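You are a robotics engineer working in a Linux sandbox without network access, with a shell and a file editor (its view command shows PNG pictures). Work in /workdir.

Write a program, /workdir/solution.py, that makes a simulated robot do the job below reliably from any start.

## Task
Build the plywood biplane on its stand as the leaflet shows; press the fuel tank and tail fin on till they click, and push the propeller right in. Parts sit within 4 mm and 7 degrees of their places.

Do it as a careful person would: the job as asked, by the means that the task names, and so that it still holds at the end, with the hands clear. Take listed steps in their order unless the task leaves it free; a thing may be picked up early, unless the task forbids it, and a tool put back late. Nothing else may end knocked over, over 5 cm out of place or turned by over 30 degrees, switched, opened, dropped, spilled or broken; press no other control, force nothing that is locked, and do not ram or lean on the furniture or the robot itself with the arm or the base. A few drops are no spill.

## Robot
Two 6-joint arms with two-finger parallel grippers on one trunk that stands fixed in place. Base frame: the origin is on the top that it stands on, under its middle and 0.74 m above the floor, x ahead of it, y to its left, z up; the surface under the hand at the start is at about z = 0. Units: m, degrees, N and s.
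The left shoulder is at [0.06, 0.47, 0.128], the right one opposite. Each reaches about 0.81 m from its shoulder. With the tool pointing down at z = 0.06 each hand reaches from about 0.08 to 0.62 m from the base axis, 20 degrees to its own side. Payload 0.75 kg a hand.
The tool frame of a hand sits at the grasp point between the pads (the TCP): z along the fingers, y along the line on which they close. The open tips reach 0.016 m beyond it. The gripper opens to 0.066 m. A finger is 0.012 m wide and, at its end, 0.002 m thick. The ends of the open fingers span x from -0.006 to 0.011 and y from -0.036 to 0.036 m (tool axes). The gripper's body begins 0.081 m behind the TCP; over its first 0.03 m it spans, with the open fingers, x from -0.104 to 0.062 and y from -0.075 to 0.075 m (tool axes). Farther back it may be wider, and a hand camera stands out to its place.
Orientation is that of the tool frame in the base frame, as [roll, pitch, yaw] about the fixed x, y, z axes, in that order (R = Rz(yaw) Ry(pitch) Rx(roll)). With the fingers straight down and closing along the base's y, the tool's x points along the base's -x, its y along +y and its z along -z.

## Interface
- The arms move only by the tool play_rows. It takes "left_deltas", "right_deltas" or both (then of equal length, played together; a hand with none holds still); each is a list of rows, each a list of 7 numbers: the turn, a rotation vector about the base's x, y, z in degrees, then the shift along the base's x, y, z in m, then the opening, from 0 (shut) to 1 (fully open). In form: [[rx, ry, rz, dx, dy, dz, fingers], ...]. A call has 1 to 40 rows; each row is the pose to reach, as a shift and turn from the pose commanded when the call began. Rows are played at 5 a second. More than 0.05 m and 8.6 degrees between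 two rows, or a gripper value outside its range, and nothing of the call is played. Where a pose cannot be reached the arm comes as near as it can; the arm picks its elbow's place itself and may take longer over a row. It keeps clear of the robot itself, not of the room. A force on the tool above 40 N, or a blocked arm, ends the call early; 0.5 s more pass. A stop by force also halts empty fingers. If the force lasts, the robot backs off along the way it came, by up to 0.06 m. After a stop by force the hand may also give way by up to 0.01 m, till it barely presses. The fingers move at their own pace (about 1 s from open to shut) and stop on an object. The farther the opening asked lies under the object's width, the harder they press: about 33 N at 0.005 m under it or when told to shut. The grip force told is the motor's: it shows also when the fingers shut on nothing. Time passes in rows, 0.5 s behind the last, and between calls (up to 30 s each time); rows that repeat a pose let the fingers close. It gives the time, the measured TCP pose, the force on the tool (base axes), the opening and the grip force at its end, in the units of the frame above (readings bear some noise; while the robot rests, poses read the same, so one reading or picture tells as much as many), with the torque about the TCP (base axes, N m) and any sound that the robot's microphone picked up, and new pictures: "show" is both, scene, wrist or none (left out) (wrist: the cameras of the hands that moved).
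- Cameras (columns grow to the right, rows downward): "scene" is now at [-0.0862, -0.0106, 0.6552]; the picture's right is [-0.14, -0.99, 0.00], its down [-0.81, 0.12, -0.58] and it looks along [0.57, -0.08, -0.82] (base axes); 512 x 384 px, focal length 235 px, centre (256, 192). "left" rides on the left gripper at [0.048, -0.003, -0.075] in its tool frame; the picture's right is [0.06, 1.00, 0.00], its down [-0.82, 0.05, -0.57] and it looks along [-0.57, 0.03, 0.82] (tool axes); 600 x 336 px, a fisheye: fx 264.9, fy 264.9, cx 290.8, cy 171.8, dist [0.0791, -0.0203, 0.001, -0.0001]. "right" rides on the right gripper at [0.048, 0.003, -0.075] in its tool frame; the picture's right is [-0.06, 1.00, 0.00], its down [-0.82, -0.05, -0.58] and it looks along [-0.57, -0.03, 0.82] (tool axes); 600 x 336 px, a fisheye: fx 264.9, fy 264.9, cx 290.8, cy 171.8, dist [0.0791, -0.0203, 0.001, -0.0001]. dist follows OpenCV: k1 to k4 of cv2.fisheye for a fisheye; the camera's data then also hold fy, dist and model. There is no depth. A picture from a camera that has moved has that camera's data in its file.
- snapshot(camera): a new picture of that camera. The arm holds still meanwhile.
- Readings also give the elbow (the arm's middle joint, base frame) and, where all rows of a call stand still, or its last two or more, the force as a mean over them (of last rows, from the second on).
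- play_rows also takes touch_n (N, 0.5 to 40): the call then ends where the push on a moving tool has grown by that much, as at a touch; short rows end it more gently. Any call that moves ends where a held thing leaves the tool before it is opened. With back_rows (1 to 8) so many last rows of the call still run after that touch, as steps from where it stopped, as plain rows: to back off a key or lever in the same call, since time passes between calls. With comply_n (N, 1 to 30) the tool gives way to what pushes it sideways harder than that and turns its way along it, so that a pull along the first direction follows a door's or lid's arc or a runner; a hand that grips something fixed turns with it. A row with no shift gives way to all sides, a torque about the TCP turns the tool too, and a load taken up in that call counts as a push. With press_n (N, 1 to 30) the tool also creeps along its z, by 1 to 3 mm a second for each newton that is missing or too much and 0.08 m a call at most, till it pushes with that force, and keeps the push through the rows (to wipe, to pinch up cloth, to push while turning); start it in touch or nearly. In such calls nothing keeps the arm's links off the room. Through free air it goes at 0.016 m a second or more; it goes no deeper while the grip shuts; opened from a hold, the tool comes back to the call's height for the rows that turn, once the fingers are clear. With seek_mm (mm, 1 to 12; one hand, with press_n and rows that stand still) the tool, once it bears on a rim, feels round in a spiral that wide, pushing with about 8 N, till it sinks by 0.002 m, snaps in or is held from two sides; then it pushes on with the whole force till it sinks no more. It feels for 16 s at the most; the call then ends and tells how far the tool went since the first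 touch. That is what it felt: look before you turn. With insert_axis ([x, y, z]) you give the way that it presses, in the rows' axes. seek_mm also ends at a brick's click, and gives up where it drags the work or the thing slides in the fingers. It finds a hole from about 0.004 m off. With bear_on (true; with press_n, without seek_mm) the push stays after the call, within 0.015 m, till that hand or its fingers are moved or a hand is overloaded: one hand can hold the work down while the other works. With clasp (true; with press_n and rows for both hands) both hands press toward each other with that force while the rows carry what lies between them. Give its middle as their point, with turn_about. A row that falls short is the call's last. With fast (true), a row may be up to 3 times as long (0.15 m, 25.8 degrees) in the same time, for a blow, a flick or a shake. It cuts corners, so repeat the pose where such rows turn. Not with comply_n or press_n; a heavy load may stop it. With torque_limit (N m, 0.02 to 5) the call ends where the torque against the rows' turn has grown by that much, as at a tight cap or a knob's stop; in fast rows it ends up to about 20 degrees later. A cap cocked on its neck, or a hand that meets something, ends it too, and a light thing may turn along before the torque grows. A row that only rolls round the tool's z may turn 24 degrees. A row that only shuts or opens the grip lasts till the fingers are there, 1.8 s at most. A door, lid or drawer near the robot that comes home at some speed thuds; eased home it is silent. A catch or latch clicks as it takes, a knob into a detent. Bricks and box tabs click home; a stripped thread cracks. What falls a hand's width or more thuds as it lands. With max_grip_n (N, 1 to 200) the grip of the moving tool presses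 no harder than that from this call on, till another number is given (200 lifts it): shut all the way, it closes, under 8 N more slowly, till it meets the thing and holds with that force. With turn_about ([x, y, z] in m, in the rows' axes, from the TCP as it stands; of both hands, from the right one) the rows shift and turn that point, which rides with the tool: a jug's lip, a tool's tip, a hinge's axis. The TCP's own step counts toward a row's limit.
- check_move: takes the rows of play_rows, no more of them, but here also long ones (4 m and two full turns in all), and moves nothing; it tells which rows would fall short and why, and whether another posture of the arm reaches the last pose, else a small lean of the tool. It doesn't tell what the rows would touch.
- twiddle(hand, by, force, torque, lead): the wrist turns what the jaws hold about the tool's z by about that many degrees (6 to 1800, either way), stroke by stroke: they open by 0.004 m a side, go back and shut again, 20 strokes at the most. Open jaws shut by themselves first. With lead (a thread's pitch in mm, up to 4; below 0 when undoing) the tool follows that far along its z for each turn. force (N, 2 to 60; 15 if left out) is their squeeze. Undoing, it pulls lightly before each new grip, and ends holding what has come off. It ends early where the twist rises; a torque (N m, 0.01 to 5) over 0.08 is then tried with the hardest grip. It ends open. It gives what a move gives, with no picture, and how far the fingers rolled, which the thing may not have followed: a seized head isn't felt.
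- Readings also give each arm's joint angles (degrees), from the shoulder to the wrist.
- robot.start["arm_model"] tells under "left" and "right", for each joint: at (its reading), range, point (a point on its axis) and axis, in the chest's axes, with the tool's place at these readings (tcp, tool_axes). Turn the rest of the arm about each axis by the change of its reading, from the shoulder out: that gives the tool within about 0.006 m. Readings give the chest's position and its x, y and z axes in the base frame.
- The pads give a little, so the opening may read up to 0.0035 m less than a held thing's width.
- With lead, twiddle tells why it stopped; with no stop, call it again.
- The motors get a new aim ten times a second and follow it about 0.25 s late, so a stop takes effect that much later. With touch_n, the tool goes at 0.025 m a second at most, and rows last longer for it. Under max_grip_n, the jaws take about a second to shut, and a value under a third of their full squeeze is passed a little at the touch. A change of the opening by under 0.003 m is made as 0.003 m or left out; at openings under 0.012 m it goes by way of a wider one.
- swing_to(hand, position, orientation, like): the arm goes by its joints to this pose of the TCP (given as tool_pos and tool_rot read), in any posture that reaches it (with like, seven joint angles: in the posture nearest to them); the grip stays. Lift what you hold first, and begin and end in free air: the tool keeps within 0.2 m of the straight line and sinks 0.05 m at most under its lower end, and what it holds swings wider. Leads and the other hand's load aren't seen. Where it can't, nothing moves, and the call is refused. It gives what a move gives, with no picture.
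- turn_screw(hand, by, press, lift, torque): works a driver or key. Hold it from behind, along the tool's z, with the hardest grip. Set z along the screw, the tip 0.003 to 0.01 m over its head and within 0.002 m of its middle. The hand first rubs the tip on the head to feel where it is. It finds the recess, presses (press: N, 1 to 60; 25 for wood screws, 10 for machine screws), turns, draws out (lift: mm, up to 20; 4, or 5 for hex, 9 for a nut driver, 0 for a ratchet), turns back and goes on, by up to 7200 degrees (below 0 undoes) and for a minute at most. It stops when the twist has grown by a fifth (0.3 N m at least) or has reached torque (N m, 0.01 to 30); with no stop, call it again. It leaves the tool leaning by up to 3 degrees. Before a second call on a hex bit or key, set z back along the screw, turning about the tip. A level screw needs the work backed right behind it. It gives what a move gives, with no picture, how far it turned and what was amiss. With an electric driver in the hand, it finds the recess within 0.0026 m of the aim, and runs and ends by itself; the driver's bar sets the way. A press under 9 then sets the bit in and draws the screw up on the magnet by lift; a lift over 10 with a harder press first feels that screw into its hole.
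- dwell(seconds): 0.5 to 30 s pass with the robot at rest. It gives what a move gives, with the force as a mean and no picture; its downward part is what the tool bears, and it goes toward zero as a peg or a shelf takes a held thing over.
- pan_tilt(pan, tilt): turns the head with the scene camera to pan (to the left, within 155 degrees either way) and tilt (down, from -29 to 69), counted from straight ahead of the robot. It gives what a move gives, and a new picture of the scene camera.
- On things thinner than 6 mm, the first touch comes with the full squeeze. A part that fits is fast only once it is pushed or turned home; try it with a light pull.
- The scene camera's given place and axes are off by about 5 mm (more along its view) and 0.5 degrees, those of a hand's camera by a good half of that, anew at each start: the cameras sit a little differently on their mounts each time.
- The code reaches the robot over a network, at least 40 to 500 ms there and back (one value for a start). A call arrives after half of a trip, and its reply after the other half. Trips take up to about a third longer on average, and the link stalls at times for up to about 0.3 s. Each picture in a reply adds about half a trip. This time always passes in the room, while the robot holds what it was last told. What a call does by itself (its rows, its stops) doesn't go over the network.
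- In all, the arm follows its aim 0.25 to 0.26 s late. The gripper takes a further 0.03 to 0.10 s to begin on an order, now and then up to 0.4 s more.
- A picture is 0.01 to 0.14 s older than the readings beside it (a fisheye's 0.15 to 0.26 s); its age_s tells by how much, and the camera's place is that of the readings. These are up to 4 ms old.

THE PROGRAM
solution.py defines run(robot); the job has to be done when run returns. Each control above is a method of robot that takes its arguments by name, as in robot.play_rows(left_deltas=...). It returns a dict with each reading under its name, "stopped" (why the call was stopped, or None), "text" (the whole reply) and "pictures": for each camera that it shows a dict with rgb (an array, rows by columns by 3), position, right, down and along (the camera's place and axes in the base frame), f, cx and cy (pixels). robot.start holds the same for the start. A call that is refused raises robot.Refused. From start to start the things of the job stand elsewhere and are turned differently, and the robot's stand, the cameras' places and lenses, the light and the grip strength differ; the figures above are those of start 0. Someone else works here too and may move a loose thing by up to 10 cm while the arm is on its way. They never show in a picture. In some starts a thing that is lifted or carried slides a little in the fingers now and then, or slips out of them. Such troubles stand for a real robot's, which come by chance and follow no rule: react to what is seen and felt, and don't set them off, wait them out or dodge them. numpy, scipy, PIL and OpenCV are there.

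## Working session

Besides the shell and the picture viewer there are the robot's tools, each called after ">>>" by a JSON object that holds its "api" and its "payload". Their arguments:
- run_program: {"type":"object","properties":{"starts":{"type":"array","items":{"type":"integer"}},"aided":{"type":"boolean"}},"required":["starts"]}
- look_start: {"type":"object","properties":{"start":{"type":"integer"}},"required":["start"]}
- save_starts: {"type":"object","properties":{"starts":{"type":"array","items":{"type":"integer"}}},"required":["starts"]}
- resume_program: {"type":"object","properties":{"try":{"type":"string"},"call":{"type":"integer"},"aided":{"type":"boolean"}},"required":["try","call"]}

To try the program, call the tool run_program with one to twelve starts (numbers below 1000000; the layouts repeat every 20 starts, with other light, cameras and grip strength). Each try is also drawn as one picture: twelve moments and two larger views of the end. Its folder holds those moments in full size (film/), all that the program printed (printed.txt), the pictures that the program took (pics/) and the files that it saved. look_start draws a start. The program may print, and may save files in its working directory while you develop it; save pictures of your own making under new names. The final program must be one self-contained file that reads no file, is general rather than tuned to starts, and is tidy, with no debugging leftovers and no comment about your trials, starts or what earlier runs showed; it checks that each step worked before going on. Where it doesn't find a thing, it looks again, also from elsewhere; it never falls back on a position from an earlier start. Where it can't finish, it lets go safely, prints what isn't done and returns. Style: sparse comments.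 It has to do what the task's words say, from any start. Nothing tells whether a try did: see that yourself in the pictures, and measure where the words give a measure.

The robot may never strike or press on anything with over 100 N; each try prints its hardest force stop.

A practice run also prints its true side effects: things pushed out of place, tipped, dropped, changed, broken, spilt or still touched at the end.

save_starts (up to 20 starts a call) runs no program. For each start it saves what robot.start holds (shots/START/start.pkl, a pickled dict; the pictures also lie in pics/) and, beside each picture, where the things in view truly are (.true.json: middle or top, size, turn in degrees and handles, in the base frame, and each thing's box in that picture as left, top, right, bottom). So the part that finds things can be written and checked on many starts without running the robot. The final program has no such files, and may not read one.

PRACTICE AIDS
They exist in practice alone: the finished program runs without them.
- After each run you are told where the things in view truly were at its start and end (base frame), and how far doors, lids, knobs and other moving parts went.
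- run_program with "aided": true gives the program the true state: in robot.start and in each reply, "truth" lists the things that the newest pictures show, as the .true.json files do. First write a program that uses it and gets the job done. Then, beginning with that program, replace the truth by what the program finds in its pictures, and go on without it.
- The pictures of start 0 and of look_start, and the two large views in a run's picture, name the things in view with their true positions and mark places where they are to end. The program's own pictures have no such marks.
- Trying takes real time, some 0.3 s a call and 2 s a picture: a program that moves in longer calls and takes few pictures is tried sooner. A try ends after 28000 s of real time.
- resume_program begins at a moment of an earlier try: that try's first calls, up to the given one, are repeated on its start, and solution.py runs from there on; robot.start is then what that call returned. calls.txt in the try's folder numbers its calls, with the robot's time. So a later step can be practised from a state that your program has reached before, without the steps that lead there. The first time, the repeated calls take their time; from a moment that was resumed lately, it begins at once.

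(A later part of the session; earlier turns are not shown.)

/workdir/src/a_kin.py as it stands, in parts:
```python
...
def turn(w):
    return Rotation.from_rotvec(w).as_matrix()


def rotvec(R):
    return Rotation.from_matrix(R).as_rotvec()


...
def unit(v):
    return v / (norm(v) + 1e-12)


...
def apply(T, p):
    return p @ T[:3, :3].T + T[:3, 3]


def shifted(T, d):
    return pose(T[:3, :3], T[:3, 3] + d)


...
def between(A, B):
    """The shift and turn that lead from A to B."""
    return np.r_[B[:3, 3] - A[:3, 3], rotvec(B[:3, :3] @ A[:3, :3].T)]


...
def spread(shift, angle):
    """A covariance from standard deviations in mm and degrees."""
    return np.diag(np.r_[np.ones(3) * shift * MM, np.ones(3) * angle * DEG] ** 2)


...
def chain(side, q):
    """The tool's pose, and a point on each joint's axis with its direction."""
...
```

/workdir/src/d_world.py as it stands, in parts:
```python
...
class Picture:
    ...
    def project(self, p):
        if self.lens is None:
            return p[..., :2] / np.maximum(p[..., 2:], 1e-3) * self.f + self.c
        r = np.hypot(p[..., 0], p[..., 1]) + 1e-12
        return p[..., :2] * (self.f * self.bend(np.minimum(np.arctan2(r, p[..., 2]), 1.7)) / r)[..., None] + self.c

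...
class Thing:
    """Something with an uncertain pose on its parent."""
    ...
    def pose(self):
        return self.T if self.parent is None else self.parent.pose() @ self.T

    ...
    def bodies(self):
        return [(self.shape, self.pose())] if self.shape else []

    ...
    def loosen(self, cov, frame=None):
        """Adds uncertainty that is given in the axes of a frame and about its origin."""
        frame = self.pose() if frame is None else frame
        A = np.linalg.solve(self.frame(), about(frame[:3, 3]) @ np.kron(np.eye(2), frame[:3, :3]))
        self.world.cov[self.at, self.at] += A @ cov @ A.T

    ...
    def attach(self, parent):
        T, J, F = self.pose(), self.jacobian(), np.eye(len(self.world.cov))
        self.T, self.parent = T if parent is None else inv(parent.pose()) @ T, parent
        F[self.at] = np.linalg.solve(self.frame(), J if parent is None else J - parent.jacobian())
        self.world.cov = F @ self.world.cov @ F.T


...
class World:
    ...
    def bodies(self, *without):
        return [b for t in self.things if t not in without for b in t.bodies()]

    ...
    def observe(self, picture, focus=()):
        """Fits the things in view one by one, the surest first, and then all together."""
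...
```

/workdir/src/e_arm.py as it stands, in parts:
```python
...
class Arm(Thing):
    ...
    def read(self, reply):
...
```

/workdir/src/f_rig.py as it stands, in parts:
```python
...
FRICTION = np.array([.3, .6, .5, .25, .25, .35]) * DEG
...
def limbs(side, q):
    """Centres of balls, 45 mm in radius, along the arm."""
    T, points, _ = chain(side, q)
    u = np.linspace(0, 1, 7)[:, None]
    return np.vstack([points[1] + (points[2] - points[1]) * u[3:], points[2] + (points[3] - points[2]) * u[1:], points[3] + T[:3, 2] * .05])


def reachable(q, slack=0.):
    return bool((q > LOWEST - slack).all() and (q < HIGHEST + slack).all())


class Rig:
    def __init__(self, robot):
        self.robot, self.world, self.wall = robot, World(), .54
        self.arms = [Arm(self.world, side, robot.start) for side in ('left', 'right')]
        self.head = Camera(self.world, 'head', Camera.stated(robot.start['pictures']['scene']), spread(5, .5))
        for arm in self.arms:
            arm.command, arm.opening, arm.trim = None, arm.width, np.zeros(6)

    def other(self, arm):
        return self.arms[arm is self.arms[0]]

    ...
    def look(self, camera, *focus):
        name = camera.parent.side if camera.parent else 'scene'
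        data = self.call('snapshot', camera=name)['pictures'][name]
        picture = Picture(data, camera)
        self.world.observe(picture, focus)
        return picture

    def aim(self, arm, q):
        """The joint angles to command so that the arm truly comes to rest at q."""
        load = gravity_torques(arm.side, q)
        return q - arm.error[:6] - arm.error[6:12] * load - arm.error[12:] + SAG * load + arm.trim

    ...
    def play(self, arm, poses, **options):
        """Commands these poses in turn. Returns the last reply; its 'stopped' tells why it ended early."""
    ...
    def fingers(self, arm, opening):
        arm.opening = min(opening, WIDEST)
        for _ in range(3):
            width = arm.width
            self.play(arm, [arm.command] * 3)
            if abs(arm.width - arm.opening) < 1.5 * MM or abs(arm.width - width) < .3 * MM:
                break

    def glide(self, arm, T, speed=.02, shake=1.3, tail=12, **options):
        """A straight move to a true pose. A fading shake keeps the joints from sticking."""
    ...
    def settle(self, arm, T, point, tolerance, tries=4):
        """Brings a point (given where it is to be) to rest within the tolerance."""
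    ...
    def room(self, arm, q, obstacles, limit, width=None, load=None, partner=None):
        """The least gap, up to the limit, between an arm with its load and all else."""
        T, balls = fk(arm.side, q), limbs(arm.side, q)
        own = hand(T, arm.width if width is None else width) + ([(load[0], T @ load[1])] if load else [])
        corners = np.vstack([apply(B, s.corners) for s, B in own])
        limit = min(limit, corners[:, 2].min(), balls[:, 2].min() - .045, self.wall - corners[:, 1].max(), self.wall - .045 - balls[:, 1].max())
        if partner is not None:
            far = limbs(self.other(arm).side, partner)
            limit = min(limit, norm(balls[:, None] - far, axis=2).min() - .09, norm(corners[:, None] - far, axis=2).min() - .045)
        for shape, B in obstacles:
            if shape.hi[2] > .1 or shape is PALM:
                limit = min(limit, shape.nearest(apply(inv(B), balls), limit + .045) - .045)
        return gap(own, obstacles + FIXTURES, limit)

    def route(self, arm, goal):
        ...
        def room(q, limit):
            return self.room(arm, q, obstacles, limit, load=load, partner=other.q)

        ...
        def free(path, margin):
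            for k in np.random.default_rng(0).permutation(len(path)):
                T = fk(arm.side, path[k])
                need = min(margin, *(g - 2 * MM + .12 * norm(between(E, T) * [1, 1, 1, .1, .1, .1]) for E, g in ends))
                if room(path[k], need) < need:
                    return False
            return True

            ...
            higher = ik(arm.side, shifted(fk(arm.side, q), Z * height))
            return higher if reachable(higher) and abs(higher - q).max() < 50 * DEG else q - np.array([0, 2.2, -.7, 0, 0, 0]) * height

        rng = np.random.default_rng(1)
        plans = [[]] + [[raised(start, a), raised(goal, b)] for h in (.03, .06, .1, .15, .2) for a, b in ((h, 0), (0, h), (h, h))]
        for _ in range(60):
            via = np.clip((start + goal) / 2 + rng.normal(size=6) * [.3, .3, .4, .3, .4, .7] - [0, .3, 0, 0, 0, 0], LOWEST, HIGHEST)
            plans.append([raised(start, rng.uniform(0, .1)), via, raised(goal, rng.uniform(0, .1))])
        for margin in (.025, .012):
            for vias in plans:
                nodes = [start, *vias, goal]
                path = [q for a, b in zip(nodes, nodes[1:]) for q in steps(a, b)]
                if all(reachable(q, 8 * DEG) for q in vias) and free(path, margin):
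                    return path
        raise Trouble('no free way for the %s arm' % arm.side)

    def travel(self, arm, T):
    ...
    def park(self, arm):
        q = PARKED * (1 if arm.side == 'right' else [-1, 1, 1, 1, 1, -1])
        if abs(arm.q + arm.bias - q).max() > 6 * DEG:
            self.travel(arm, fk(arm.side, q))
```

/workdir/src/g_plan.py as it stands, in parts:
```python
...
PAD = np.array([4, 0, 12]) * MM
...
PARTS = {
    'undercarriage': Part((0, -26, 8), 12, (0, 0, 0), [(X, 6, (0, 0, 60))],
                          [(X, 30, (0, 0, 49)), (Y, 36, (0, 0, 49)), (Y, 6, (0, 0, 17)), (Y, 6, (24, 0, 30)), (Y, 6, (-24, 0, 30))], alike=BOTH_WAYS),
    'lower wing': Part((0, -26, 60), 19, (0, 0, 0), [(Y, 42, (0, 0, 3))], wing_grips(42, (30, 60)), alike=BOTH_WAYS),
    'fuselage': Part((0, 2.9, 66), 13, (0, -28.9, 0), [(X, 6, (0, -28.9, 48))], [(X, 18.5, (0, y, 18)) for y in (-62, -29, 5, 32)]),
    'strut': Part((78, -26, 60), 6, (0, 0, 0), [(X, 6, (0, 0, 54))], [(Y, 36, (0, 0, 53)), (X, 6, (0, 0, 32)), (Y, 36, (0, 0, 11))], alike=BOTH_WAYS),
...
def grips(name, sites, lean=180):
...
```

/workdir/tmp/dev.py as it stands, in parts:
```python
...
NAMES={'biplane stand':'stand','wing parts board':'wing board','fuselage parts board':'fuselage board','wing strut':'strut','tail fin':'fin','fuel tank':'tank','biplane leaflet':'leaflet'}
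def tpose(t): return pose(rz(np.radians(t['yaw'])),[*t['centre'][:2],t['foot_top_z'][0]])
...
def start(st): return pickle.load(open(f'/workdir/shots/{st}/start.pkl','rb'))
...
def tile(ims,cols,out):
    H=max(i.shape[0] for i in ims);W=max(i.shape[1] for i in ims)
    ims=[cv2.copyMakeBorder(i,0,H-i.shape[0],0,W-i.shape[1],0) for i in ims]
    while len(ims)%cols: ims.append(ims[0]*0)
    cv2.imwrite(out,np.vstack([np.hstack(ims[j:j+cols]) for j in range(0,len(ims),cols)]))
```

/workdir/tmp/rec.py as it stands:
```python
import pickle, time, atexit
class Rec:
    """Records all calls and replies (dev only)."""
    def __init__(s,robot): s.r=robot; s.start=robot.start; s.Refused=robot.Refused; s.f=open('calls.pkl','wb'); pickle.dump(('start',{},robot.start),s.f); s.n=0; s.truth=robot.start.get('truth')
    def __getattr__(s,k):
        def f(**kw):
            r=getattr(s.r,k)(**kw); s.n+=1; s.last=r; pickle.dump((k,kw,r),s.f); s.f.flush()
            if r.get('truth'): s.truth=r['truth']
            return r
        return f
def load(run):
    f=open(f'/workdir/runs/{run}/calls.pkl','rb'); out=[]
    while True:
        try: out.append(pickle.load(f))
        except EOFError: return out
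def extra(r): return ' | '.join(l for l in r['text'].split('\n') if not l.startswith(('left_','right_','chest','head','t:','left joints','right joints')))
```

>>> {"api": "run_program", "payload": {"starts": [0,20,40,60,80,100], "aided": true}}

```text
start 0: the program crashed; ended at 1 s after 1 calls; force stops 0; side effects: none; picture: runs/011_start0/film.png
truly, at the start (base frame, m): biplane stand middle [0.252, -0.013, 0.041], turned 118.0 degrees; undercarriage middle [0.281, -0.161, 0.036], turned 176.0 degrees; lower wing middle [0.276, 0.263, 0.028], turned -91.0 degrees; fuselage middle [0.289, -0.547, 0.035], turned -94.0 degrees; wing strut middle [0.246, -0.377, 0.036], turned -93.0 degrees; wing strut middle [0.244, -0.415, 0.036], turned -93.0 degrees; upper wing middle [0.349, 0.262, 0.028], turned -91.0 degrees; tailplane middle [0.206, 0.336, 0.028], turned -91.0 degrees; propeller middle [0.258, -0.452, 0.043], turned -3.0 degrees; fuel tank middle [0.135, 0.202, 0.007], turned 89.0 degrees; tail fin middle [0.203, 0.177, 0.038], turned -1.0 degrees; wing parts board middle [0.281, 0.263, 0.013], turned -91.0 degrees; biplane leaflet middle [0.534, -0.045, 0.133], turned -93.0 degrees; fuselage parts board middle [0.293, -0.363, 0.025], turned -93.0 degrees
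truly, at the end (base frame, m): biplane stand middle [0.252, -0.013, 0.041], turned 118.0 degrees; undercarriage middle [0.281, -0.161, 0.036], turned 176.0 degrees; lower wing middle [0.276, 0.263, 0.028], turned -91.0 degrees; fuselage middle [0.289, -0.547, 0.035], turned -94.0 degrees; wing strut middle [0.246, -0.377, 0.036], turned -93.0 degrees; wing strut middle [0.244, -0.415, 0.036], turned -93.0 degrees; upper wing middle [0.349, 0.262, 0.028], turned -91.0 degrees; tailplane middle [0.206, 0.336, 0.028], turned -91.0 degrees; propeller middle [0.258, -0.452, 0.043], turned -3.0 degrees; fuel tank middle [0.135, 0.202, 0.007], turned 89.0 degrees; tail fin middle [0.203, 0.177, 0.038], turned -1.0 degrees; wing parts board middle [0.281, 0.263, 0.013], turned -91.0 degrees; biplane leaflet middle [0.534, -0.045, 0.133], turned -93.0 degrees; fuselage parts board middle [0.293, -0.363, 0.025], turned -93.0 degrees
8 8 3 2 sub
Traceback (most recent call last):
  File "solution.py", line 61, in run
    job(R,'undercarriage',np.array([12,3]),True,6)
    ~~~^^^^^^^^^^^^^^^^^^^^^^^^^^^^^^^^^^^^^^^^^^^
  File "solution.py", line 18, in job
    uc=T[name]; part=PARTS[name]; rig.park(rig.other(a)); sd=a.side
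                                  ~~~~~~~~^^^^^^^^^^^^^^
  File "/workdir/src/f_rig.py", line 179, in park
    self.travel(arm, fk(arm.side, q))
    ~~~~~~~~~~~^^^^^^^^^^^^^^^^^^^^^^
  File "/workdir/src/f_rig.py", line 170, in travel
    path = self.route(arm, ik(arm.side, T))
  File "/workdir/src/f_rig.py", line 165, in route
    raise Trouble('no free way for the %s arm' % arm.side)
a_kin.Trouble: no free way for the left arm

start 20: the program crashed; ended at 183 s after 68 calls; force stops 0; side effects: none; picture: runs/011_start20/film.png
truly, at the start (base frame, m): biplane stand middle [0.252, -0.013, 0.041], turned 118.0 degrees; undercarriage middle [0.281, -0.161, 0.036], turned 176.0 degrees; lower wing middle [0.275, 0.263, 0.028], turned -91.0 degrees; fuselage middle [0.29, -0.547, 0.035], turned -94.0 degrees; wing strut middle [0.247, -0.376, 0.036], turned -93.0 degrees; wing strut middle [0.244, -0.414, 0.036], turned -93.0 degrees; upper wing middle [0.348, 0.262, 0.028], turned -91.0 degrees; tailplane middle [0.206, 0.336, 0.028], turned -91.0 degrees; propeller middle [0.258, -0.452, 0.043], turned -3.0 degrees; fuel tank middle [0.135, 0.202, 0.007], turned 89.0 degrees; tail fin middle [0.203, 0.177, 0.038], turned -1.0 degrees; biplane leaflet middle [0.534, -0.045, 0.133], turned -93.0 degrees; wing parts board middle [0.28, 0.263, 0.013], turned -91.0 degrees; fuselage parts board middle [0.293, -0.363, 0.025], turned -93.0 degrees
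truly, at the end (base frame, m): biplane stand middle [0.235, -0.016, 0.041], turned 120.0 degrees; undercarriage middle [0.236, -0.015, 0.036], turned 120.0 degrees; lower wing middle [0.275, 0.263, 0.028], turned -91.0 degrees; fuselage middle [0.29, -0.547, 0.035], turned -94.0 degrees; wing strut middle [0.247, -0.376, 0.036], turned -93.0 degrees; wing strut middle [0.244, -0.414, 0.036], turned -93.0 degrees; upper wing middle [0.348, 0.262, 0.028], turned -91.0 degrees; tailplane middle [0.206, 0.336, 0.028], turned -91.0 degrees; propeller middle [0.258, -0.452, 0.043], turned -3.0 degrees; fuel tank middle [0.135, 0.202, 0.007], turned 89.0 degrees; tail fin middle [0.203, 0.177, 0.038], turned -1.0 degrees; fuselage parts board middle [0.293, -0.363, 0.025], turned -93.0 degrees; wing parts board middle [0.28, 0.263, 0.013], turned -91.0 degrees; biplane leaflet middle [0.534, -0.045, 0.133], turned -93.0 degrees
12 6 2 1.2 sub
undercarriage [ 0.  0. -1.]
IN  [-1.7 -1.4 -1.8] [ 3.1  4.2 -4.2] [ 5.5  9.7 -4.4] [ -0.1  -0.1 -10.4  -0.6  -0.2   0. ] slip 1.2 6.3
IN  [-2.  -2.3 -0.6] [2.3 2.2 0.1] [ 1.8  5.  -0.1] [ 0.2 -0.7 -9.5  2.1  0.   0. ] slip 2.5 0.6
out [-2.8 -1.3 -2.9] [ 4.1  1.8 -0.3] [3.7 2.8 0.2] [ 2.2  1.7 -0.1 -0.7 -0.9  0. ] slip 0.1 0.1
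IN  [-0.5 -0.5 -2.5] [ 2.7  1.9 -3.8] [ 4.3  5.2 -6.1] [  0.1   1.8 -12.5   0.2   0.8  -0.2] slip 0.4 0.2
out [-2.4 -0.3 -3.5] [ 2.7  5.2 -4.2] [ 5.8 10.2 -1.1] [ 1.3  6.4 -0.9  3.8 -0.3 -0.4] slip 3.8 4.5
out [-2.4 -2.5 -0.4] [ 6.2  2.9 -0.5] [ 6.3  7.5 -0.1] [ 6.6 -0.4  0.1  1.5  0.5 -1.2] slip 2.4 5.0
final [ 4.89 -2.37 11.35] [-1.05 -1.04  0.27]
lower wing [ 0.  0. -1.]
Traceback (most recent call last):
  File "solution.py", line 62, in run
    job(L,'lower wing',np.array([3,9.3]),False,6)
    ~~~^^^^^^^^^^^^^^^^^^^^^^^^^^^^^^^^^^^^^^^^^^
  File "solution.py", line 23, in job
    rig.travel(a,back(.06)); rig.look(a.camera,uc); rig.fingers(a,g.width+.016); rig.glide(a,back(.025),tail=4); rig.look(a.camera,uc)
    ~~~~~~~~~~^^^^^^^^^^^^^
  File "/workdir/src/f_rig.py", line 170, in travel
    path = self.route(arm, ik(arm.side, T))
  File "/workdir/src/f_rig.py", line 165, in route
    raise Trouble('no free way for the %s arm' % arm.side)
a_kin.Trouble: no free way for the left arm

start 40: the program crashed; ended at 1 s after 1 calls; force stops 0; side effects: none; picture: runs/011_start40/film.png
truly, at the start (base frame, m): biplane stand middle [0.252, -0.013, 0.041], turned 118.0 degrees; undercarriage middle [0.281, -0.161, 0.036], turned 176.0 degrees; lower wing middle [0.275, 0.263, 0.028], turned -91.0 degrees; fuselage middle [0.29, -0.547, 0.035], turned -94.0 degrees; wing strut middle [0.247, -0.376, 0.036], turned -93.0 degrees; wing strut middle [0.244, -0.414, 0.036], turned -93.0 degrees; upper wing middle [0.348, 0.262, 0.028], turned -91.0 degrees; tailplane middle [0.206, 0.336, 0.028], turned -91.0 degrees; propeller middle [0.258, -0.452, 0.043], turned -3.0 degrees; fuel tank middle [0.135, 0.202, 0.007], turned 89.0 degrees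; tail fin middle [0.203, 0.177, 0.038], turned -1.0 degrees; biplane leaflet middle [0.534, -0.045, 0.133], turned -93.0 degrees; wing parts board middle [0.28, 0.263, 0.013], turned -91.0 degrees; fuselage parts board middle [0.293, -0.363, 0.025], turned -93.0 degrees
truly, at the end (base frame, m): biplane stand middle [0.252, -0.013, 0.041], turned 118.0 degrees; undercarriage middle [0.281, -0.161, 0.036], turned 176.0 degrees; lower wing middle [0.275, 0.263, 0.028], turned -91.0 degrees; fuselage middle [0.29, -0.547, 0.035], turned -94.0 degrees; wing strut middle [0.247, -0.376, 0.036], turned -93.0 degrees; wing strut middle [0.244, -0.414, 0.036], turned -93.0 degrees; upper wing middle [0.348, 0.262, 0.028], turned -91.0 degrees; tailplane middle [0.206, 0.336, 0.028], turned -91.0 degrees; propeller middle [0.258, -0.452, 0.043], turned -3.0 degrees; fuel tank middle [0.135, 0.202, 0.007], turned 89.0 degrees; tail fin middle [0.203, 0.177, 0.038], turned -1.0 degrees; biplane leaflet middle [0.534, -0.045, 0.133], turned -93.0 degrees; wing parts board middle [0.28, 0.263, 0.013], turned -91.0 degrees; fuselage parts board middle [0.293, -0.363, 0.025], turned -93.0 degrees
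8 8 3 2 none
Traceback (most recent call last):
  File "solution.py", line 61, in run
    job(R,'undercarriage',np.array([12,3]),True,6)
    ~~~^^^^^^^^^^^^^^^^^^^^^^^^^^^^^^^^^^^^^^^^^^^
  File "solution.py", line 18, in job
    uc=T[name]; part=PARTS[name]; rig.park(rig.other(a)); sd=a.side
                                  ~~~~~~~~^^^^^^^^^^^^^^
  File "/workdir/src/f_rig.py", line 179, in park
    self.travel(arm, fk(arm.side, q))
    ~~~~~~~~~~~^^^^^^^^^^^^^^^^^^^^^^
  File "/workdir/src/f_rig.py", line 170, in travel
    path = self.route(arm, ik(arm.side, T))
  File "/workdir/src/f_rig.py", line 165, in route
    raise Trouble('no free way for the %s arm' % arm.side)
a_kin.Trouble: no free way for the left arm

start 60: the program crashed; ended at 154 s after 68 calls; force stops 0; side effects: none; picture: runs/011_start60/film.png
truly, at the start (base frame, m): biplane stand middle [0.252, -0.013, 0.041], turned 118.0 degrees; undercarriage middle [0.281, -0.161, 0.036], turned 176.0 degrees; lower wing middle [0.276, 0.263, 0.028], turned -91.0 degrees; fuselage middle [0.289, -0.547, 0.035], turned -94.0 degrees; wing strut middle [0.246, -0.377, 0.036], turned -93.0 degrees; wing strut middle [0.244, -0.415, 0.036], turned -93.0 degrees; upper wing middle [0.349, 0.262, 0.028], turned -91.0 degrees; tailplane middle [0.206, 0.336, 0.028], turned -91.0 degrees; propeller middle [0.258, -0.452, 0.043], turned -3.0 degrees; fuel tank middle [0.135, 0.202, 0.007], turned 89.0 degrees; tail fin middle [0.203, 0.177, 0.038], turned -1.0 degrees; biplane leaflet middle [0.534, -0.045, 0.133], turned -93.0 degrees; wing parts board middle [0.281, 0.263, 0.013], turned -91.0 degrees; fuselage parts board middle [0.293, -0.363, 0.025], turned -93.0 degrees
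truly, at the end (base frame, m): biplane stand middle [0.25, -0.014, 0.041], turned 118.0 degrees; undercarriage middle [0.238, -0.02, 0.036], turned 119.0 degrees; lower wing middle [0.276, 0.263, 0.028], turned -91.0 degrees; fuselage middle [0.289, -0.547, 0.035], turned -94.0 degrees; wing strut middle [0.246, -0.377, 0.036], turned -93.0 degrees; wing strut middle [0.244, -0.415, 0.036], turned -93.0 degrees; upper wing middle [0.349, 0.262, 0.028], turned -91.0 degrees; tailplane middle [0.206, 0.336, 0.028], turned -91.0 degrees; propeller middle [0.258, -0.452, 0.043], turned -3.0 degrees; fuel tank middle [0.135, 0.202, 0.007], turned 89.0 degrees; tail fin middle [0.203, 0.177, 0.038], turned -1.0 degrees; wing parts board middle [0.281, 0.263, 0.013], turned -91.0 degrees; biplane leaflet middle [0.534, -0.045, 0.133], turned -93.0 degrees; fuselage parts board middle [0.293, -0.363, 0.025], turned -93.0 degrees
10 6 2 1 wig
undercarriage [ 0.  0. -1.]
IN  [-2.  -0.1 -3. ] [ 2.2  3.5 -5. ] [ 3.6  6.2 -5.2] [ -0.    0.4 -10.   -0.3   0.    0.2] slip 0.7 0.1
out [-0.8 -2.3 -1.6] [ 9.2  8.  -1.9] [ 9.   9.7 -0.8] [ 9.2  8.   0.3  0.5  0.3 -1.3] slip 1.5 0.1
out [-2.3 -1.6 -1.9] [ 2.8  1.1 -1.8] [ 4.2  2.  -0.6] [ 3.3  0.3  0.5 -0.4 -0.7  0.8] slip 0.2 0.0
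IN  [-2.8 -0.8 -0.5] [ 0.9  3.7 -3.9] [ 2.4  4.9 -5.8] [ -0.2   3.4 -10.4   1.7   0.1  -0.1] slip 1.2 0.0
out [-3.6 -0.9 -2.5] [ 2.4  3.6 -2.4] [ 5.6  5.5 -1. ] [ 5.6  3.8 -0.3  1.3 -0.4  0.5] slip 1.7 0.1
out [-0.9 -0.8 -2.2] [ 8.2  5.1 -2. ] [ 7.6  6.9 -0.6] [ 6.3  5.7 -0.   0.2  0.2 -0.8] slip 1.1 0.2
final [ 1.97 -3.19  9.35] [-0.83 -0.45  0.2 ]
Traceback (most recent call last):
  File "solution.py", line 62, in run
    job(L,'lower wing',np.array([3,9.3]),False,6)
    ~~~^^^^^^^^^^^^^^^^^^^^^^^^^^^^^^^^^^^^^^^^^^
  File "solution.py", line 18, in job
    uc=T[name]; part=PARTS[name]; rig.park(rig.other(a)); sd=a.side
                                  ~~~~~~~~^^^^^^^^^^^^^^
  File "/workdir/src/f_rig.py", line 179, in park
    self.travel(arm, fk(arm.side, q))
    ~~~~~~~~~~~^^^^^^^^^^^^^^^^^^^^^^
  File "/workdir/src/f_rig.py", line 170, in travel
    path = self.route(arm, ik(arm.side, T))
  File "/workdir/src/f_rig.py", line 165, in route
    raise Trouble('no free way for the %s arm' % arm.side)
a_kin.Trouble: no free way for the right arm

start 80: the program crashed; ended at 1 s after 1 calls; force stops 0; side effects: none; picture: runs/011_start80/film.png
truly, at the start (base frame, m): biplane stand middle [0.252, -0.013, 0.041], turned 118.0 degrees; undercarriage middle [0.281, -0.161, 0.036], turned 176.0 degrees; lower wing middle [0.276, 0.263, 0.028], turned -91.0 degrees; fuselage middle [0.289, -0.547, 0.035], turned -94.0 degrees; wing strut middle [0.246, -0.377, 0.036], turned -93.0 degrees; wing strut middle [0.244, -0.415, 0.036], turned -93.0 degrees; upper wing middle [0.349, 0.262, 0.028], turned -91.0 degrees; tailplane middle [0.206, 0.336, 0.028], turned -91.0 degrees; propeller middle [0.258, -0.452, 0.043], turned -3.0 degrees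; fuel tank middle [0.135, 0.202, 0.007], turned 89.0 degrees; tail fin middle [0.203, 0.177, 0.038], turned -1.0 degrees; wing parts board middle [0.281, 0.263, 0.013], turned -91.0 degrees; biplane leaflet middle [0.534, -0.045, 0.133], turned -93.0 degrees; fuselage parts board middle [0.293, -0.363, 0.025], turned -93.0 degrees
truly, at the end (base frame, m): biplane stand middle [0.252, -0.013, 0.041], turned 118.0 degrees; undercarriage middle [0.281, -0.161, 0.036], turned 176.0 degrees; lower wing middle [0.276, 0.263, 0.028], turned -91.0 degrees; fuselage middle [0.289, -0.547, 0.035], turned -94.0 degrees; wing strut middle [0.246, -0.377, 0.036], turned -93.0 degrees; wing strut middle [0.244, -0.415, 0.036], turned -93.0 degrees; upper wing middle [0.349, 0.262, 0.028], turned -91.0 degrees; tailplane middle [0.206, 0.336, 0.028], turned -91.0 degrees; propeller middle [0.258, -0.452, 0.043], turned -3.0 degrees; fuel tank middle [0.135, 0.202, 0.007], turned 89.0 degrees; tail fin middle [0.203, 0.177, 0.038], turned -1.0 degrees; wing parts board middle [0.281, 0.263, 0.013], turned -91.0 degrees; biplane leaflet middle [0.534, -0.045, 0.133], turned -93.0 degrees; fuselage parts board middle [0.293, -0.363, 0.025], turned -93.0 degrees
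10 6 3 2 wig
Traceback (most recent call last):
  File "solution.py", line 61, in run
    job(R,'undercarriage',np.array([12,3]),True,6)
    ~~~^^^^^^^^^^^^^^^^^^^^^^^^^^^^^^^^^^^^^^^^^^^
  File "solution.py", line 18, in job
    uc=T[name]; part=PARTS[name]; rig.park(rig.other(a)); sd=a.side
                                  ~~~~~~~~^^^^^^^^^^^^^^
  File "/workdir/src/f_rig.py", line 179, in park
    self.travel(arm, fk(arm.side, q))
    ~~~~~~~~~~~^^^^^^^^^^^^^^^^^^^^^^
  File "/workdir/src/f_rig.py", line 170, in travel
    path = self.route(arm, ik(arm.side, T))
  File "/workdir/src/f_rig.py", line 165, in route
    raise Trouble('no free way for the %s arm' % arm.side)
a_kin.Trouble: no free way for the left arm

start 100: the program crashed; ended at 1 s after 1 calls; force stops 0; side effects: none; picture: runs/011_start100/film.png
truly, at the start (base frame, m): biplane stand middle [0.252, -0.013, 0.041], turned 118.0 degrees; undercarriage middle [0.281, -0.161, 0.036], turned 176.0 degrees; lower wing middle [0.275, 0.263, 0.028], turned -91.0 degrees; fuselage middle [0.29, -0.547, 0.035], turned -94.0 degrees; wing strut middle [0.247, -0.376, 0.036], turned -93.0 degrees; wing strut middle [0.244, -0.414, 0.036], turned -93.0 degrees; upper wing middle [0.348, 0.262, 0.028], turned -91.0 degrees; tailplane middle [0.206, 0.336, 0.028], turned -91.0 degrees; propeller middle [0.258, -0.452, 0.043], turned -3.0 degrees; fuel tank middle [0.135, 0.202, 0.007], turned 89.0 degrees; tail fin middle [0.203, 0.177, 0.038], turned -1.0 degrees; wing parts board middle [0.28, 0.263, 0.013], turned -91.0 degrees; biplane leaflet middle [0.534, -0.045, 0.133], turned -93.0 degrees; fuselage parts board middle [0.293, -0.363, 0.025], turned -93.0 degrees
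truly, at the end (base frame, m): biplane stand middle [0.252, -0.013, 0.041], turned 118.0 degrees; undercarriage middle [0.281, -0.161, 0.036], turned 176.0 degrees; lower wing middle [0.275, 0.263, 0.028], turned -91.0 degrees; fuselage middle [0.29, -0.547, 0.035], turned -94.0 degrees; wing strut middle [0.247, -0.376, 0.036], turned -93.0 degrees; wing strut middle [0.244, -0.414, 0.036], turned -93.0 degrees; upper wing middle [0.348, 0.262, 0.028], turned -91.0 degrees; tailplane middle [0.206, 0.336, 0.028], turned -91.0 degrees; propeller middle [0.258, -0.452, 0.043], turned -3.0 degrees; fuel tank middle [0.135, 0.202, 0.007], turned 89.0 degrees; tail fin middle [0.203, 0.177, 0.038], turned -1.0 degrees; wing parts board middle [0.28, 0.263, 0.013], turned -91.0 degrees; biplane leaflet middle [0.534, -0.045, 0.133], turned -93.0 degrees; fuselage parts board middle [0.293, -0.363, 0.025], turned -93.0 degrees
10 6 1.5 0.6 sub
Traceback (most recent call last):
  File "solution.py", line 61, in run
    job(R,'undercarriage',np.array([12,3]),True,6)
    ~~~^^^^^^^^^^^^^^^^^^^^^^^^^^^^^^^^^^^^^^^^^^^
  File "solution.py", line 18, in job
    uc=T[name]; part=PARTS[name]; rig.park(rig.other(a)); sd=a.side
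                                  ~~~~~~~~^^^^^^^^^^^^^^
  File "/workdir/src/f_rig.py", line 179, in park
    self.travel(arm, fk(arm.side, q))
    ~~~~~~~~~~~^^^^^^^^^^^^^^^^^^^^^^
  File "/workdir/src/f_rig.py", line 170, in travel
    path = self.route(arm, ik(arm.side, T))
  File "/workdir/src/f_rig.py", line 165, in route
    raise Trouble('no free way for the %s arm' % arm.side)
a_kin.Trouble: no free way for the left arm
```

```bash
cd /workdir && python3 - <<'E'
import re
s=open('src/f_rig.py').read()
s=s.replace("self.wall = robot, World(), .54","self.wall = robot, World(), .545")
s=s.replace("self.wall - corners[:, 1].max(), self.wall - .045 - balls[:, 1].max())","4 * (self.wall - max(corners[:, 1].max(), balls[:, 1].max() + .045)))")
s=s.replace("need = min(margin, *(g - 2 * MM + .12 * norm(between(E, T) * [1, 1, 1, .1, .1, .1]) for E, g in ends))","need = min(margin, *(g - 2 * MM + .15 * max(norm(between(E, T) * [1, 1, 1, .1, .1, .1]) - .025, 0) for E, g in ends))")
s=s.replace("for margin in (.025, .012):","for margin in (.025, .012, .005):")
open('src/f_rig.py','w').write(s)
E
cat > tmp/ex2.py <<'E'
import sys,os; sys.path[:0]=['/workdir/src','/workdir/tmp']
from dev import *
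from g_plan import *
from rec import *
import itertools
K=np.array([43,170,170,40,30,11.])
V=int(os.getcwd().split('start')[-1])//20
LOG=open('log.txt','w',buffering=1)
def say(*a): print(*a,file=LOG)
def setup(robot):
    robot=Rec(robot); rig=Rig(robot); w=rig.world; T={}
    for t in robot.truth:
        n=NAMES.get(t['name'],t['name']); T[n]=Thing(w,n,tpose(t),spread(np.array([2,2,.2]),np.array([.2,.2,1])))
    T['leaflet'].marks=lambda c:[]
    for a in rig.arms: w.observe(Picture(robot.start['pictures'][a.side],a.camera))
    S=T['stand']; S.doubt=lambda:(spread(np.array([3,3,.01]),np.array([.02,.02,1.5])),S.pose())
    return rig,w,T,S
def pick(rig,a,uc,S,lean=0):
    name=uc.name; part=PARTS[name]; rig.park(rig.other(a)); sd=a.side
    best=min(((abs(g.T[2,2]+np.cos(lean*DEG))*30+.1*abs(ik(sd,uc.pose()@g.T)[5])+.1*abs(ik(sd,S.pose()@part.place@s@g.T)[5]),i,g,s) for i,g in enumerate(grips(name,part.seat,45)) for s in part.alike
        if reachable(ik(sd,uc.pose()@g.T)) and reachable(ik(sd,shifted(S.pose()@part.place@s@g.T,Z*.04)))),key=lambda c:c[0])
    _,_,g,s=best
    back=lambda d:uc.pose()@g.T@pose(p=[0,0,-d])
    rig.travel(a,back(.06)); rig.look(a.camera,uc); rig.fingers(a,g.width+.016); rig.glide(a,back(.025),tail=4); rig.look(a.camera,uc)
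    rig.settle(a,back(0),apply(back(0),PAD),.0015,tries=2); a.trim*=0
    rig.fingers(a,0)
    uc.doubt=lambda:(spread(1.5,3),a.pose()@pose(p=PAD))
    uc.attach(a); a.held=uc; uc.loosen(spread(1.5,3)); rig.glide(a,shifted(a.pose(),Z*.04),tail=0)
    return g,s
def watch(rig,b,point,elev=25,dist=.13):
    obst=rig.world.bodies(b); C=[]
    for az in range(0,360,15):
        for roll in (0,180):
          for up in (0,10,20):
            d=rz(az*DEG)@ry(elev*DEG)@X; d2=rz(az*DEG)@ry((elev+up)*DEG)@X; right=unit(np.cross(d2,Z)); R=np.c_[right,np.cross(d2,right),d2]@rz(roll*DEG)
            Tt=pose(R,point-d*dist)@inv(b.camera.T); q=ik(b.side,Tt)
            if reachable(q) and rig.room(b,q,obst,.03,partner=rig.other(b).q)>.02: C.append((abs(q[3])+abs(q[5])+up*.02,az,Tt))
    c=min(C,key=lambda c:c[0]); rig.travel(b,c[2]); return c[1]
E
cat > solution.py <<'E'
import sys; sys.path[:0]=['/workdir/tmp']
from ex2 import *
def run(robot):
    rig,w,T,S=setup(robot); b,a=rig.arms; uc=T['undercarriage']; part=PARTS[uc.name]; sd=a.side; half=np.array([12,3]); male=True
    g,s=pick(rig,a,uc,S)
    G=lambda:shifted(S.pose()@part.place@s,Z*part.depth)
    rig.travel(a,shifted(G(),Z*.012)@inv(uc.T)); rig.look(a.camera,uc,S); rig.fingers(b,.066) if b.command is not None else 0
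    say('az',watch(rig,b,G()[:3,3]+Z*.005,30,.15)); ims=[]
    TX,TY,FZ,FL=10,6,2,1
    for trial in range(4):
        sg=np.array([(1,1),(-1,-1),(1,-1),(-1,1)][trial%4]); c=part.mouth+np.r_[sg*half*MM,0]; to=np.r_[sg,0]*(1 if male else -1)
        tilt=np.array([-sg[1]*(TX if male else TY),sg[0]*(TY if male else TX),0])*DEG
        def place(h,m,f): return G()@pose(p=c+Z*h-to*m)@pose(turn(tilt*f))@pose(p=-c)
        def rel():
            M=inv(G())@uc.pose(); return np.r_[(apply(M,c)-c)*1e3*(to+Z),rotvec(M[:3,:3])/DEG].round(1)
        def go(A,B,n,tail=4):
            P=[]
            for k in range(n+tail):
                h,m,f,fl,fz=np.array(A)+(np.array(B)-A)*min(1,(k+1)/n)
                P0=place(h*MM,m*MM,f); pt=apply(P0,c); q=ik(sd,P0@inv(uc.T)); _,pp,ax=chain(sd,q); J=np.cross(ax,pt-pp)
                qc=rig.aim(a,q)+J@(G()[:3,:3]@(to*fl-Z*fz))/K; on=(-1)**(k//2)*(k<n+tail-1)
                p=min((np.array((1,)+p) for p in itertools.product((1,-1),repeat=5)),key=lambda p:norm((p*FRICTION)@J))
                P.append(fk(sd,qc+p*FRICTION*1.1*on))
            rig.play(a,P); r0=rel(); free=(apply(inv(G())@fk(sd,q+qc-rig.aim(a,q))@uc.T,c)-c)*1e3*(to+Z)
            uc.loosen(spread(.3,.6),a.pose()@pose(p=PAD)); S.loosen(spread(np.array([1,1,.01]),np.array([.02,.02,.5])))
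            h0,s0=uc.T,S.pose(); rig.look(a.camera,uc,S); r1=rel(); pic=rig.look(b.camera,uc,S)
            u=pic.project(apply(inv(b.camera.pose()),G()[:3,3])).astype(int)
            ims.append(cv2.resize(pic.image[u[1]-30:u[1]+45,u[0]-45:u[0]+45][::-1,::-1,::-1].astype(np.uint8),None,fx=3,fy=3,interpolation=cv2.INTER_CUBIC))
            say(B,'free',free.round(1),'read',r0,'own',r1[:3],'other',rel(),'slip',(between(h0,uc.T)[3:]/DEG).round(1),(between(s0,S.pose())[:2]*1e3).round(1),a.force)
        seq=[(12,0,0,0,0),(4,2.2,1,0,0),(-.4,2.2,1,0,FZ),(-1,0,1,FL*.3,FZ),(-1,0,1,FL,FZ),(-3,0,0,FL*.6,FZ),(-8,0,0,0,FZ)]
        for A,B in zip(seq,seq[1:]): go(A,B,8)
        rig.glide(a,place(.012,0,0)@inv(uc.T),tail=0); tile(ims,6,'o.png'); say('')
E
```

```text
(no output)
```

>>> {"api": "run_program", "payload": {"starts": [60], "aided": true}}

```text
start 60: the program crashed; ended at 38 s after 15 calls; force stops 0; side effects: plane legs is still touched; picture: runs/012_start60/film.png
truly, at the start (base frame, m): biplane stand middle [0.252, -0.013, 0.041], turned 118.0 degrees; undercarriage middle [0.281, -0.161, 0.036], turned 176.0 degrees; lower wing middle [0.276, 0.263, 0.028], turned -91.0 degrees; fuselage middle [0.289, -0.547, 0.035], turned -94.0 degrees; wing strut middle [0.246, -0.377, 0.036], turned -93.0 degrees; wing strut middle [0.244, -0.415, 0.036], turned -93.0 degrees; upper wing middle [0.349, 0.262, 0.028], turned -91.0 degrees; tailplane middle [0.206, 0.336, 0.028], turned -91.0 degrees; propeller middle [0.258, -0.452, 0.043], turned -3.0 degrees; fuel tank middle [0.135, 0.202, 0.007], turned 89.0 degrees; tail fin middle [0.203, 0.177, 0.038], turned -1.0 degrees; biplane leaflet middle [0.534, -0.045, 0.133], turned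 -93.0 degrees; wing parts board middle [0.281, 0.263, 0.013], turned -91.0 degrees; fuselage parts board middle [0.293, -0.363, 0.025], turned -93.0 degrees
truly, at the end (base frame, m): biplane stand middle [0.252, -0.013, 0.041], turned 118.0 degrees; undercarriage middle [0.276, 0.0, 0.07], turned 117.0 degrees; lower wing middle [0.276, 0.263, 0.028], turned -91.0 degrees; fuselage middle [0.289, -0.547, 0.035], turned -94.0 degrees; wing strut middle [0.246, -0.377, 0.036], turned -93.0 degrees; wing strut middle [0.244, -0.415, 0.036], turned -93.0 degrees; upper wing middle [0.349, 0.262, 0.028], turned -91.0 degrees; tailplane middle [0.206, 0.336, 0.028], turned -91.0 degrees; propeller middle [0.258, -0.452, 0.043], turned -3.0 degrees; fuel tank middle [0.135, 0.202, 0.007], turned 89.0 degrees; tail fin middle [0.203, 0.177, 0.038], turned -1.0 degrees; wing parts board middle [0.281, 0.263, 0.013], turned -91.0 degrees; biplane leaflet middle [0.534, -0.045, 0.133], turned -93.0 degrees; fuselage parts board middle [0.293, -0.363, 0.025], turned -93.0 degrees
Traceback (most recent call last):
  File "solution.py", line 8, in run
    say('az',watch(rig,b,G()[:3,3]+Z*.005,30,.15)); ims=[]
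             ~~~~~^^^^^^^^^^^^^^^^^^^^^^^^^^^^^^^
  File "/workdir/tmp/ex2.py", line 38, in watch
    c=min(C,key=lambda c:c[0]); rig.travel(b,c[2]); return c[1]
ValueError: min() iterable argument is empty
```

```bash
cd /workdir; cat runs/012_start60/log.txt
```

```text
(no output)
```

```bash
cd /workdir && python3 - <<'E'
s=open('tmp/ex2.py').read()
s=s.replace("for up in (0,10,20):","for up,elev,dist in itertools.product((-15,0,15),(30,40),(.15,.18,.21)):").replace("partner=rig.other(b).q)>.02: C.append((abs(q[3])+abs(q[5])+up*.02,az,Tt))","partner=rig.other(b).q)>.014: C.append((.2*abs(q[3])+.2*abs(q[5])+abs(up)*.01+elev*.03+dist*20,(az,elev,dist),Tt))")
open('tmp/ex2.py','w').write(s)
E
```

```text
(no output)
```

>>> {"api": "run_program", "payload": {"starts": [60], "aided": true}}

```text
start 60: the program crashed; ended at 28 s after 12 calls; force stops 0; side effects: plane legs is still touched; picture: runs/013_start60/film.png
truly, at the start (base frame, m): biplane stand middle [0.252, -0.013, 0.041], turned 118.0 degrees; undercarriage middle [0.281, -0.161, 0.036], turned 176.0 degrees; lower wing middle [0.276, 0.263, 0.028], turned -91.0 degrees; fuselage middle [0.289, -0.547, 0.035], turned -94.0 degrees; wing strut middle [0.246, -0.377, 0.036], turned -93.0 degrees; wing strut middle [0.244, -0.415, 0.036], turned -93.0 degrees; upper wing middle [0.349, 0.262, 0.028], turned -91.0 degrees; tailplane middle [0.206, 0.336, 0.028], turned -91.0 degrees; propeller middle [0.258, -0.452, 0.043], turned -3.0 degrees; fuel tank middle [0.135, 0.202, 0.007], turned 89.0 degrees; tail fin middle [0.203, 0.177, 0.038], turned -1.0 degrees; biplane leaflet middle [0.534, -0.045, 0.133], turned -93.0 degrees; wing parts board middle [0.281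, 0.263, 0.013], turned -91.0 degrees; fuselage parts board middle [0.293, -0.363, 0.025], turned -93.0 degrees
truly, at the end (base frame, m): biplane stand middle [0.252, -0.013, 0.041], turned 118.0 degrees; undercarriage middle [0.279, -0.164, 0.069], turned 176.0 degrees; lower wing middle [0.276, 0.263, 0.028], turned -91.0 degrees; fuselage middle [0.289, -0.547, 0.035], turned -94.0 degrees; wing strut middle [0.246, -0.377, 0.036], turned -93.0 degrees; wing strut middle [0.244, -0.415, 0.036], turned -93.0 degrees; upper wing middle [0.349, 0.262, 0.028], turned -91.0 degrees; tailplane middle [0.206, 0.336, 0.028], turned -91.0 degrees; propeller middle [0.258, -0.452, 0.043], turned -3.0 degrees; fuel tank middle [0.135, 0.202, 0.007], turned 89.0 degrees; tail fin middle [0.203, 0.177, 0.038], turned -1.0 degrees; fuselage parts board middle [0.293, -0.363, 0.025], turned -93.0 degrees; wing parts board middle [0.281, 0.263, 0.013], turned -91.0 degrees; biplane leaflet middle [0.534, -0.045, 0.133], turned -93.0 degrees
Traceback (most recent call last):
  File "solution.py", line 7, in run
    rig.travel(a,shifted(G(),Z*.012)@inv(uc.T)); rig.look(a.camera,uc,S); rig.fingers(b,.066) if b.command is not None else 0
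    ~~~~~~~~~~^^^^^^^^^^^^^^^^^^^^^^^^^^^^^^^^^
  File "/workdir/src/f_rig.py", line 170, in travel
    path = self.route(arm, ik(arm.side, T))
  File "/workdir/src/f_rig.py", line 165, in route
    raise Trouble('no free way for the %s arm' % arm.side)
a_kin.Trouble: no free way for the right arm
```

```bash
cd /workdir; cat runs/013_start60/log.txt
```

```text
(no output)
```

```bash
cd /workdir && export OMP_NUM_THREADS=1 && cat >> tmp/rec.py <<'E'
class End(BaseException): pass
class Replay:
    """Gives the recorded replies again, whatever is asked."""
    class Refused(Exception): pass
    def __init__(s,run): s.C=load(run); s.start=s.C[0][2]; s.n=0
    def __getattr__(s,k):
        def f(**kw):
            s.n+=1
            if s.n>=len(s.C) or s.C[s.n][0]!=k: raise End('call %d %s'%(s.n,k))
            return s.C[s.n][2]
        return f
E
mkdir -p tmp/w_start60 && cd tmp/w_start60 && cat > d.py <<'E'
import sys; sys.path[:0]=['/workdir/tmp','/workdir']
from ex2 import *
import solution, traceback
try: solution.run(Replay('013_start60'))
except Trouble as e:
    tb=e.__traceback__
    while tb.tb_next: tb=tb.tb_next
    L=tb.tb_frame.f_locals; print([g for _,g in L['ends']],L['start']/DEG,L['goal']/DEG)
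    for vias in L['plans'][:16:3]:
        nodes=[L['start'],*vias,L['goal']]
        print(np.array([L['room'](q,.04)*1e3 for a,b in zip(nodes,nodes[1:]) for q in L['steps'](a,b)]).round())
    rig=L['self']; print(limbs('left',rig.arms[0].q)[:,1].max(), rig.arms[0].q/DEG)
E
python3 d.py
```

```text
[0.02, np.float64(0.011999970888158617)] [ 54.85   8.74 102.87  -0.22  69.5  -31.18] [65.07 35.02 61.75  0.22 83.24 37.2 ]
[34. 35. 36. 36. 33. 31. 25. 21. 19. 19. 18. 18. 17. 16. 15. 14. 13. 12.]
[40. 40. 40. 40. 40. 40. 40. 40. 40. 40. 40. 40. 40. 40. 40. 40. 40. 40. 40. 40. 27. 12.]
[40. 40. 40. 40. 40. 40. 40. 40. 40. 40. 40. 40. 40. 40. 40. 40. 40. 40. 40. 40. 40. 40. 40. 40. 27. 12.]
[40. 40. 40. 40. 40. 40. 40. 40. 40. 40. 40. 40. 40. 40. 40. 40. 40. 40. 40. 40. 40. 40. 40. 40. 40. 40. 40. 29. 12.]
[40. 40. 40. 40. 40. 40. 40. 40. 40. 40. 40. 40. 40. 40. 40. 40. 40. 40. 40. 40. 40. 40. 40. 40. 40. 40. 40. 40. 40. 40. 40. 32. 12.]
[40. 40. 40. 40. 40. 40. 40. 40. 40. 40. 40. 40. 40. 40. 40. 40. 40. 40. 40. 40. 40. 40. 40. 40. 40. 40. 40. 40. 40. 40. 40. 40. 40. 40. 40. 40. 40. 30. 12.]
0.46558918252939663 [-29.17  -7.84  97.03   1.43  90.62 -26.46]
```

```bash
cd /workdir && sed -i 's/if room(path\[k\], need) < need:/if room(path[k], need + MM) < need:/' src/f_rig.py && grep -n "need + MM" src/f_rig.py
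```

```text
146:                if room(path[k], need + MM) < need:
```

>>> {"api": "run_program", "payload": {"starts": [60], "aided": true}}

```text
start 60: the program crashed; ended at 29 s after 14 calls; force stops 0; side effects: none; picture: runs/014_start60/film.png
truly, at the start (base frame, m): biplane stand middle [0.252, -0.013, 0.041], turned 118.0 degrees; undercarriage middle [0.281, -0.161, 0.036], turned 176.0 degrees; lower wing middle [0.276, 0.263, 0.028], turned -91.0 degrees; fuselage middle [0.289, -0.547, 0.035], turned -94.0 degrees; wing strut middle [0.246, -0.377, 0.036], turned -93.0 degrees; wing strut middle [0.244, -0.415, 0.036], turned -93.0 degrees; upper wing middle [0.349, 0.262, 0.028], turned -91.0 degrees; tailplane middle [0.206, 0.336, 0.028], turned -91.0 degrees; propeller middle [0.258, -0.452, 0.043], turned -3.0 degrees; fuel tank middle [0.135, 0.202, 0.007], turned 89.0 degrees; tail fin middle [0.203, 0.177, 0.038], turned -1.0 degrees; biplane leaflet middle [0.534, -0.045, 0.133], turned -93.0 degrees; wing parts board middle [0.281, 0.263, 0.013], turned -91.0 degrees; fuselage parts board middle [0.293, -0.363, 0.025], turned -93.0 degrees
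truly, at the end (base frame, m): biplane stand middle [0.252, -0.013, 0.041], turned 118.0 degrees; undercarriage middle [0.205, -0.165, 0.036], turned 176.0 degrees; lower wing middle [0.276, 0.263, 0.028], turned -91.0 degrees; fuselage middle [0.289, -0.547, 0.035], turned -94.0 degrees; wing strut middle [0.246, -0.377, 0.036], turned -93.0 degrees; wing strut middle [0.244, -0.415, 0.036], turned -93.0 degrees; upper wing middle [0.349, 0.262, 0.028], turned -91.0 degrees; tailplane middle [0.206, 0.336, 0.028], turned -91.0 degrees; propeller middle [0.258, -0.452, 0.043], turned -3.0 degrees; fuel tank middle [0.135, 0.202, 0.007], turned 89.0 degrees; tail fin middle [0.203, 0.177, 0.038], turned -1.0 degrees; wing parts board middle [0.281, 0.263, 0.013], turned -91.0 degrees; biplane leaflet middle [0.534, -0.045, 0.133], turned -93.0 degrees; fuselage parts board middle [0.293, -0.363, 0.025], turned -93.0 degrees
Traceback (most recent call last):
  File "solution.py", line 8, in run
    say('az',watch(rig,b,G()[:3,3]+Z*.005,30,.15)); ims=[]
             ~~~~~^^^^^^^^^^^^^^^^^^^^^^^^^^^^^^^
  File "/workdir/tmp/ex2.py", line 38, in watch
    c=min(C,key=lambda c:c[0]); rig.travel(b,c[2]); return c[1]
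                                ~~~~~~~~~~^^^^^^^^
  File "/workdir/src/f_rig.py", line 170, in travel
    path = self.route(arm, ik(arm.side, T))
  File "/workdir/src/f_rig.py", line 165, in route
    raise Trouble('no free way for the %s arm' % arm.side)
a_kin.Trouble: no free way for the left arm
```

```bash
cd /workdir; cat runs/014_start60/log.txt
```

```text
(no output)
```

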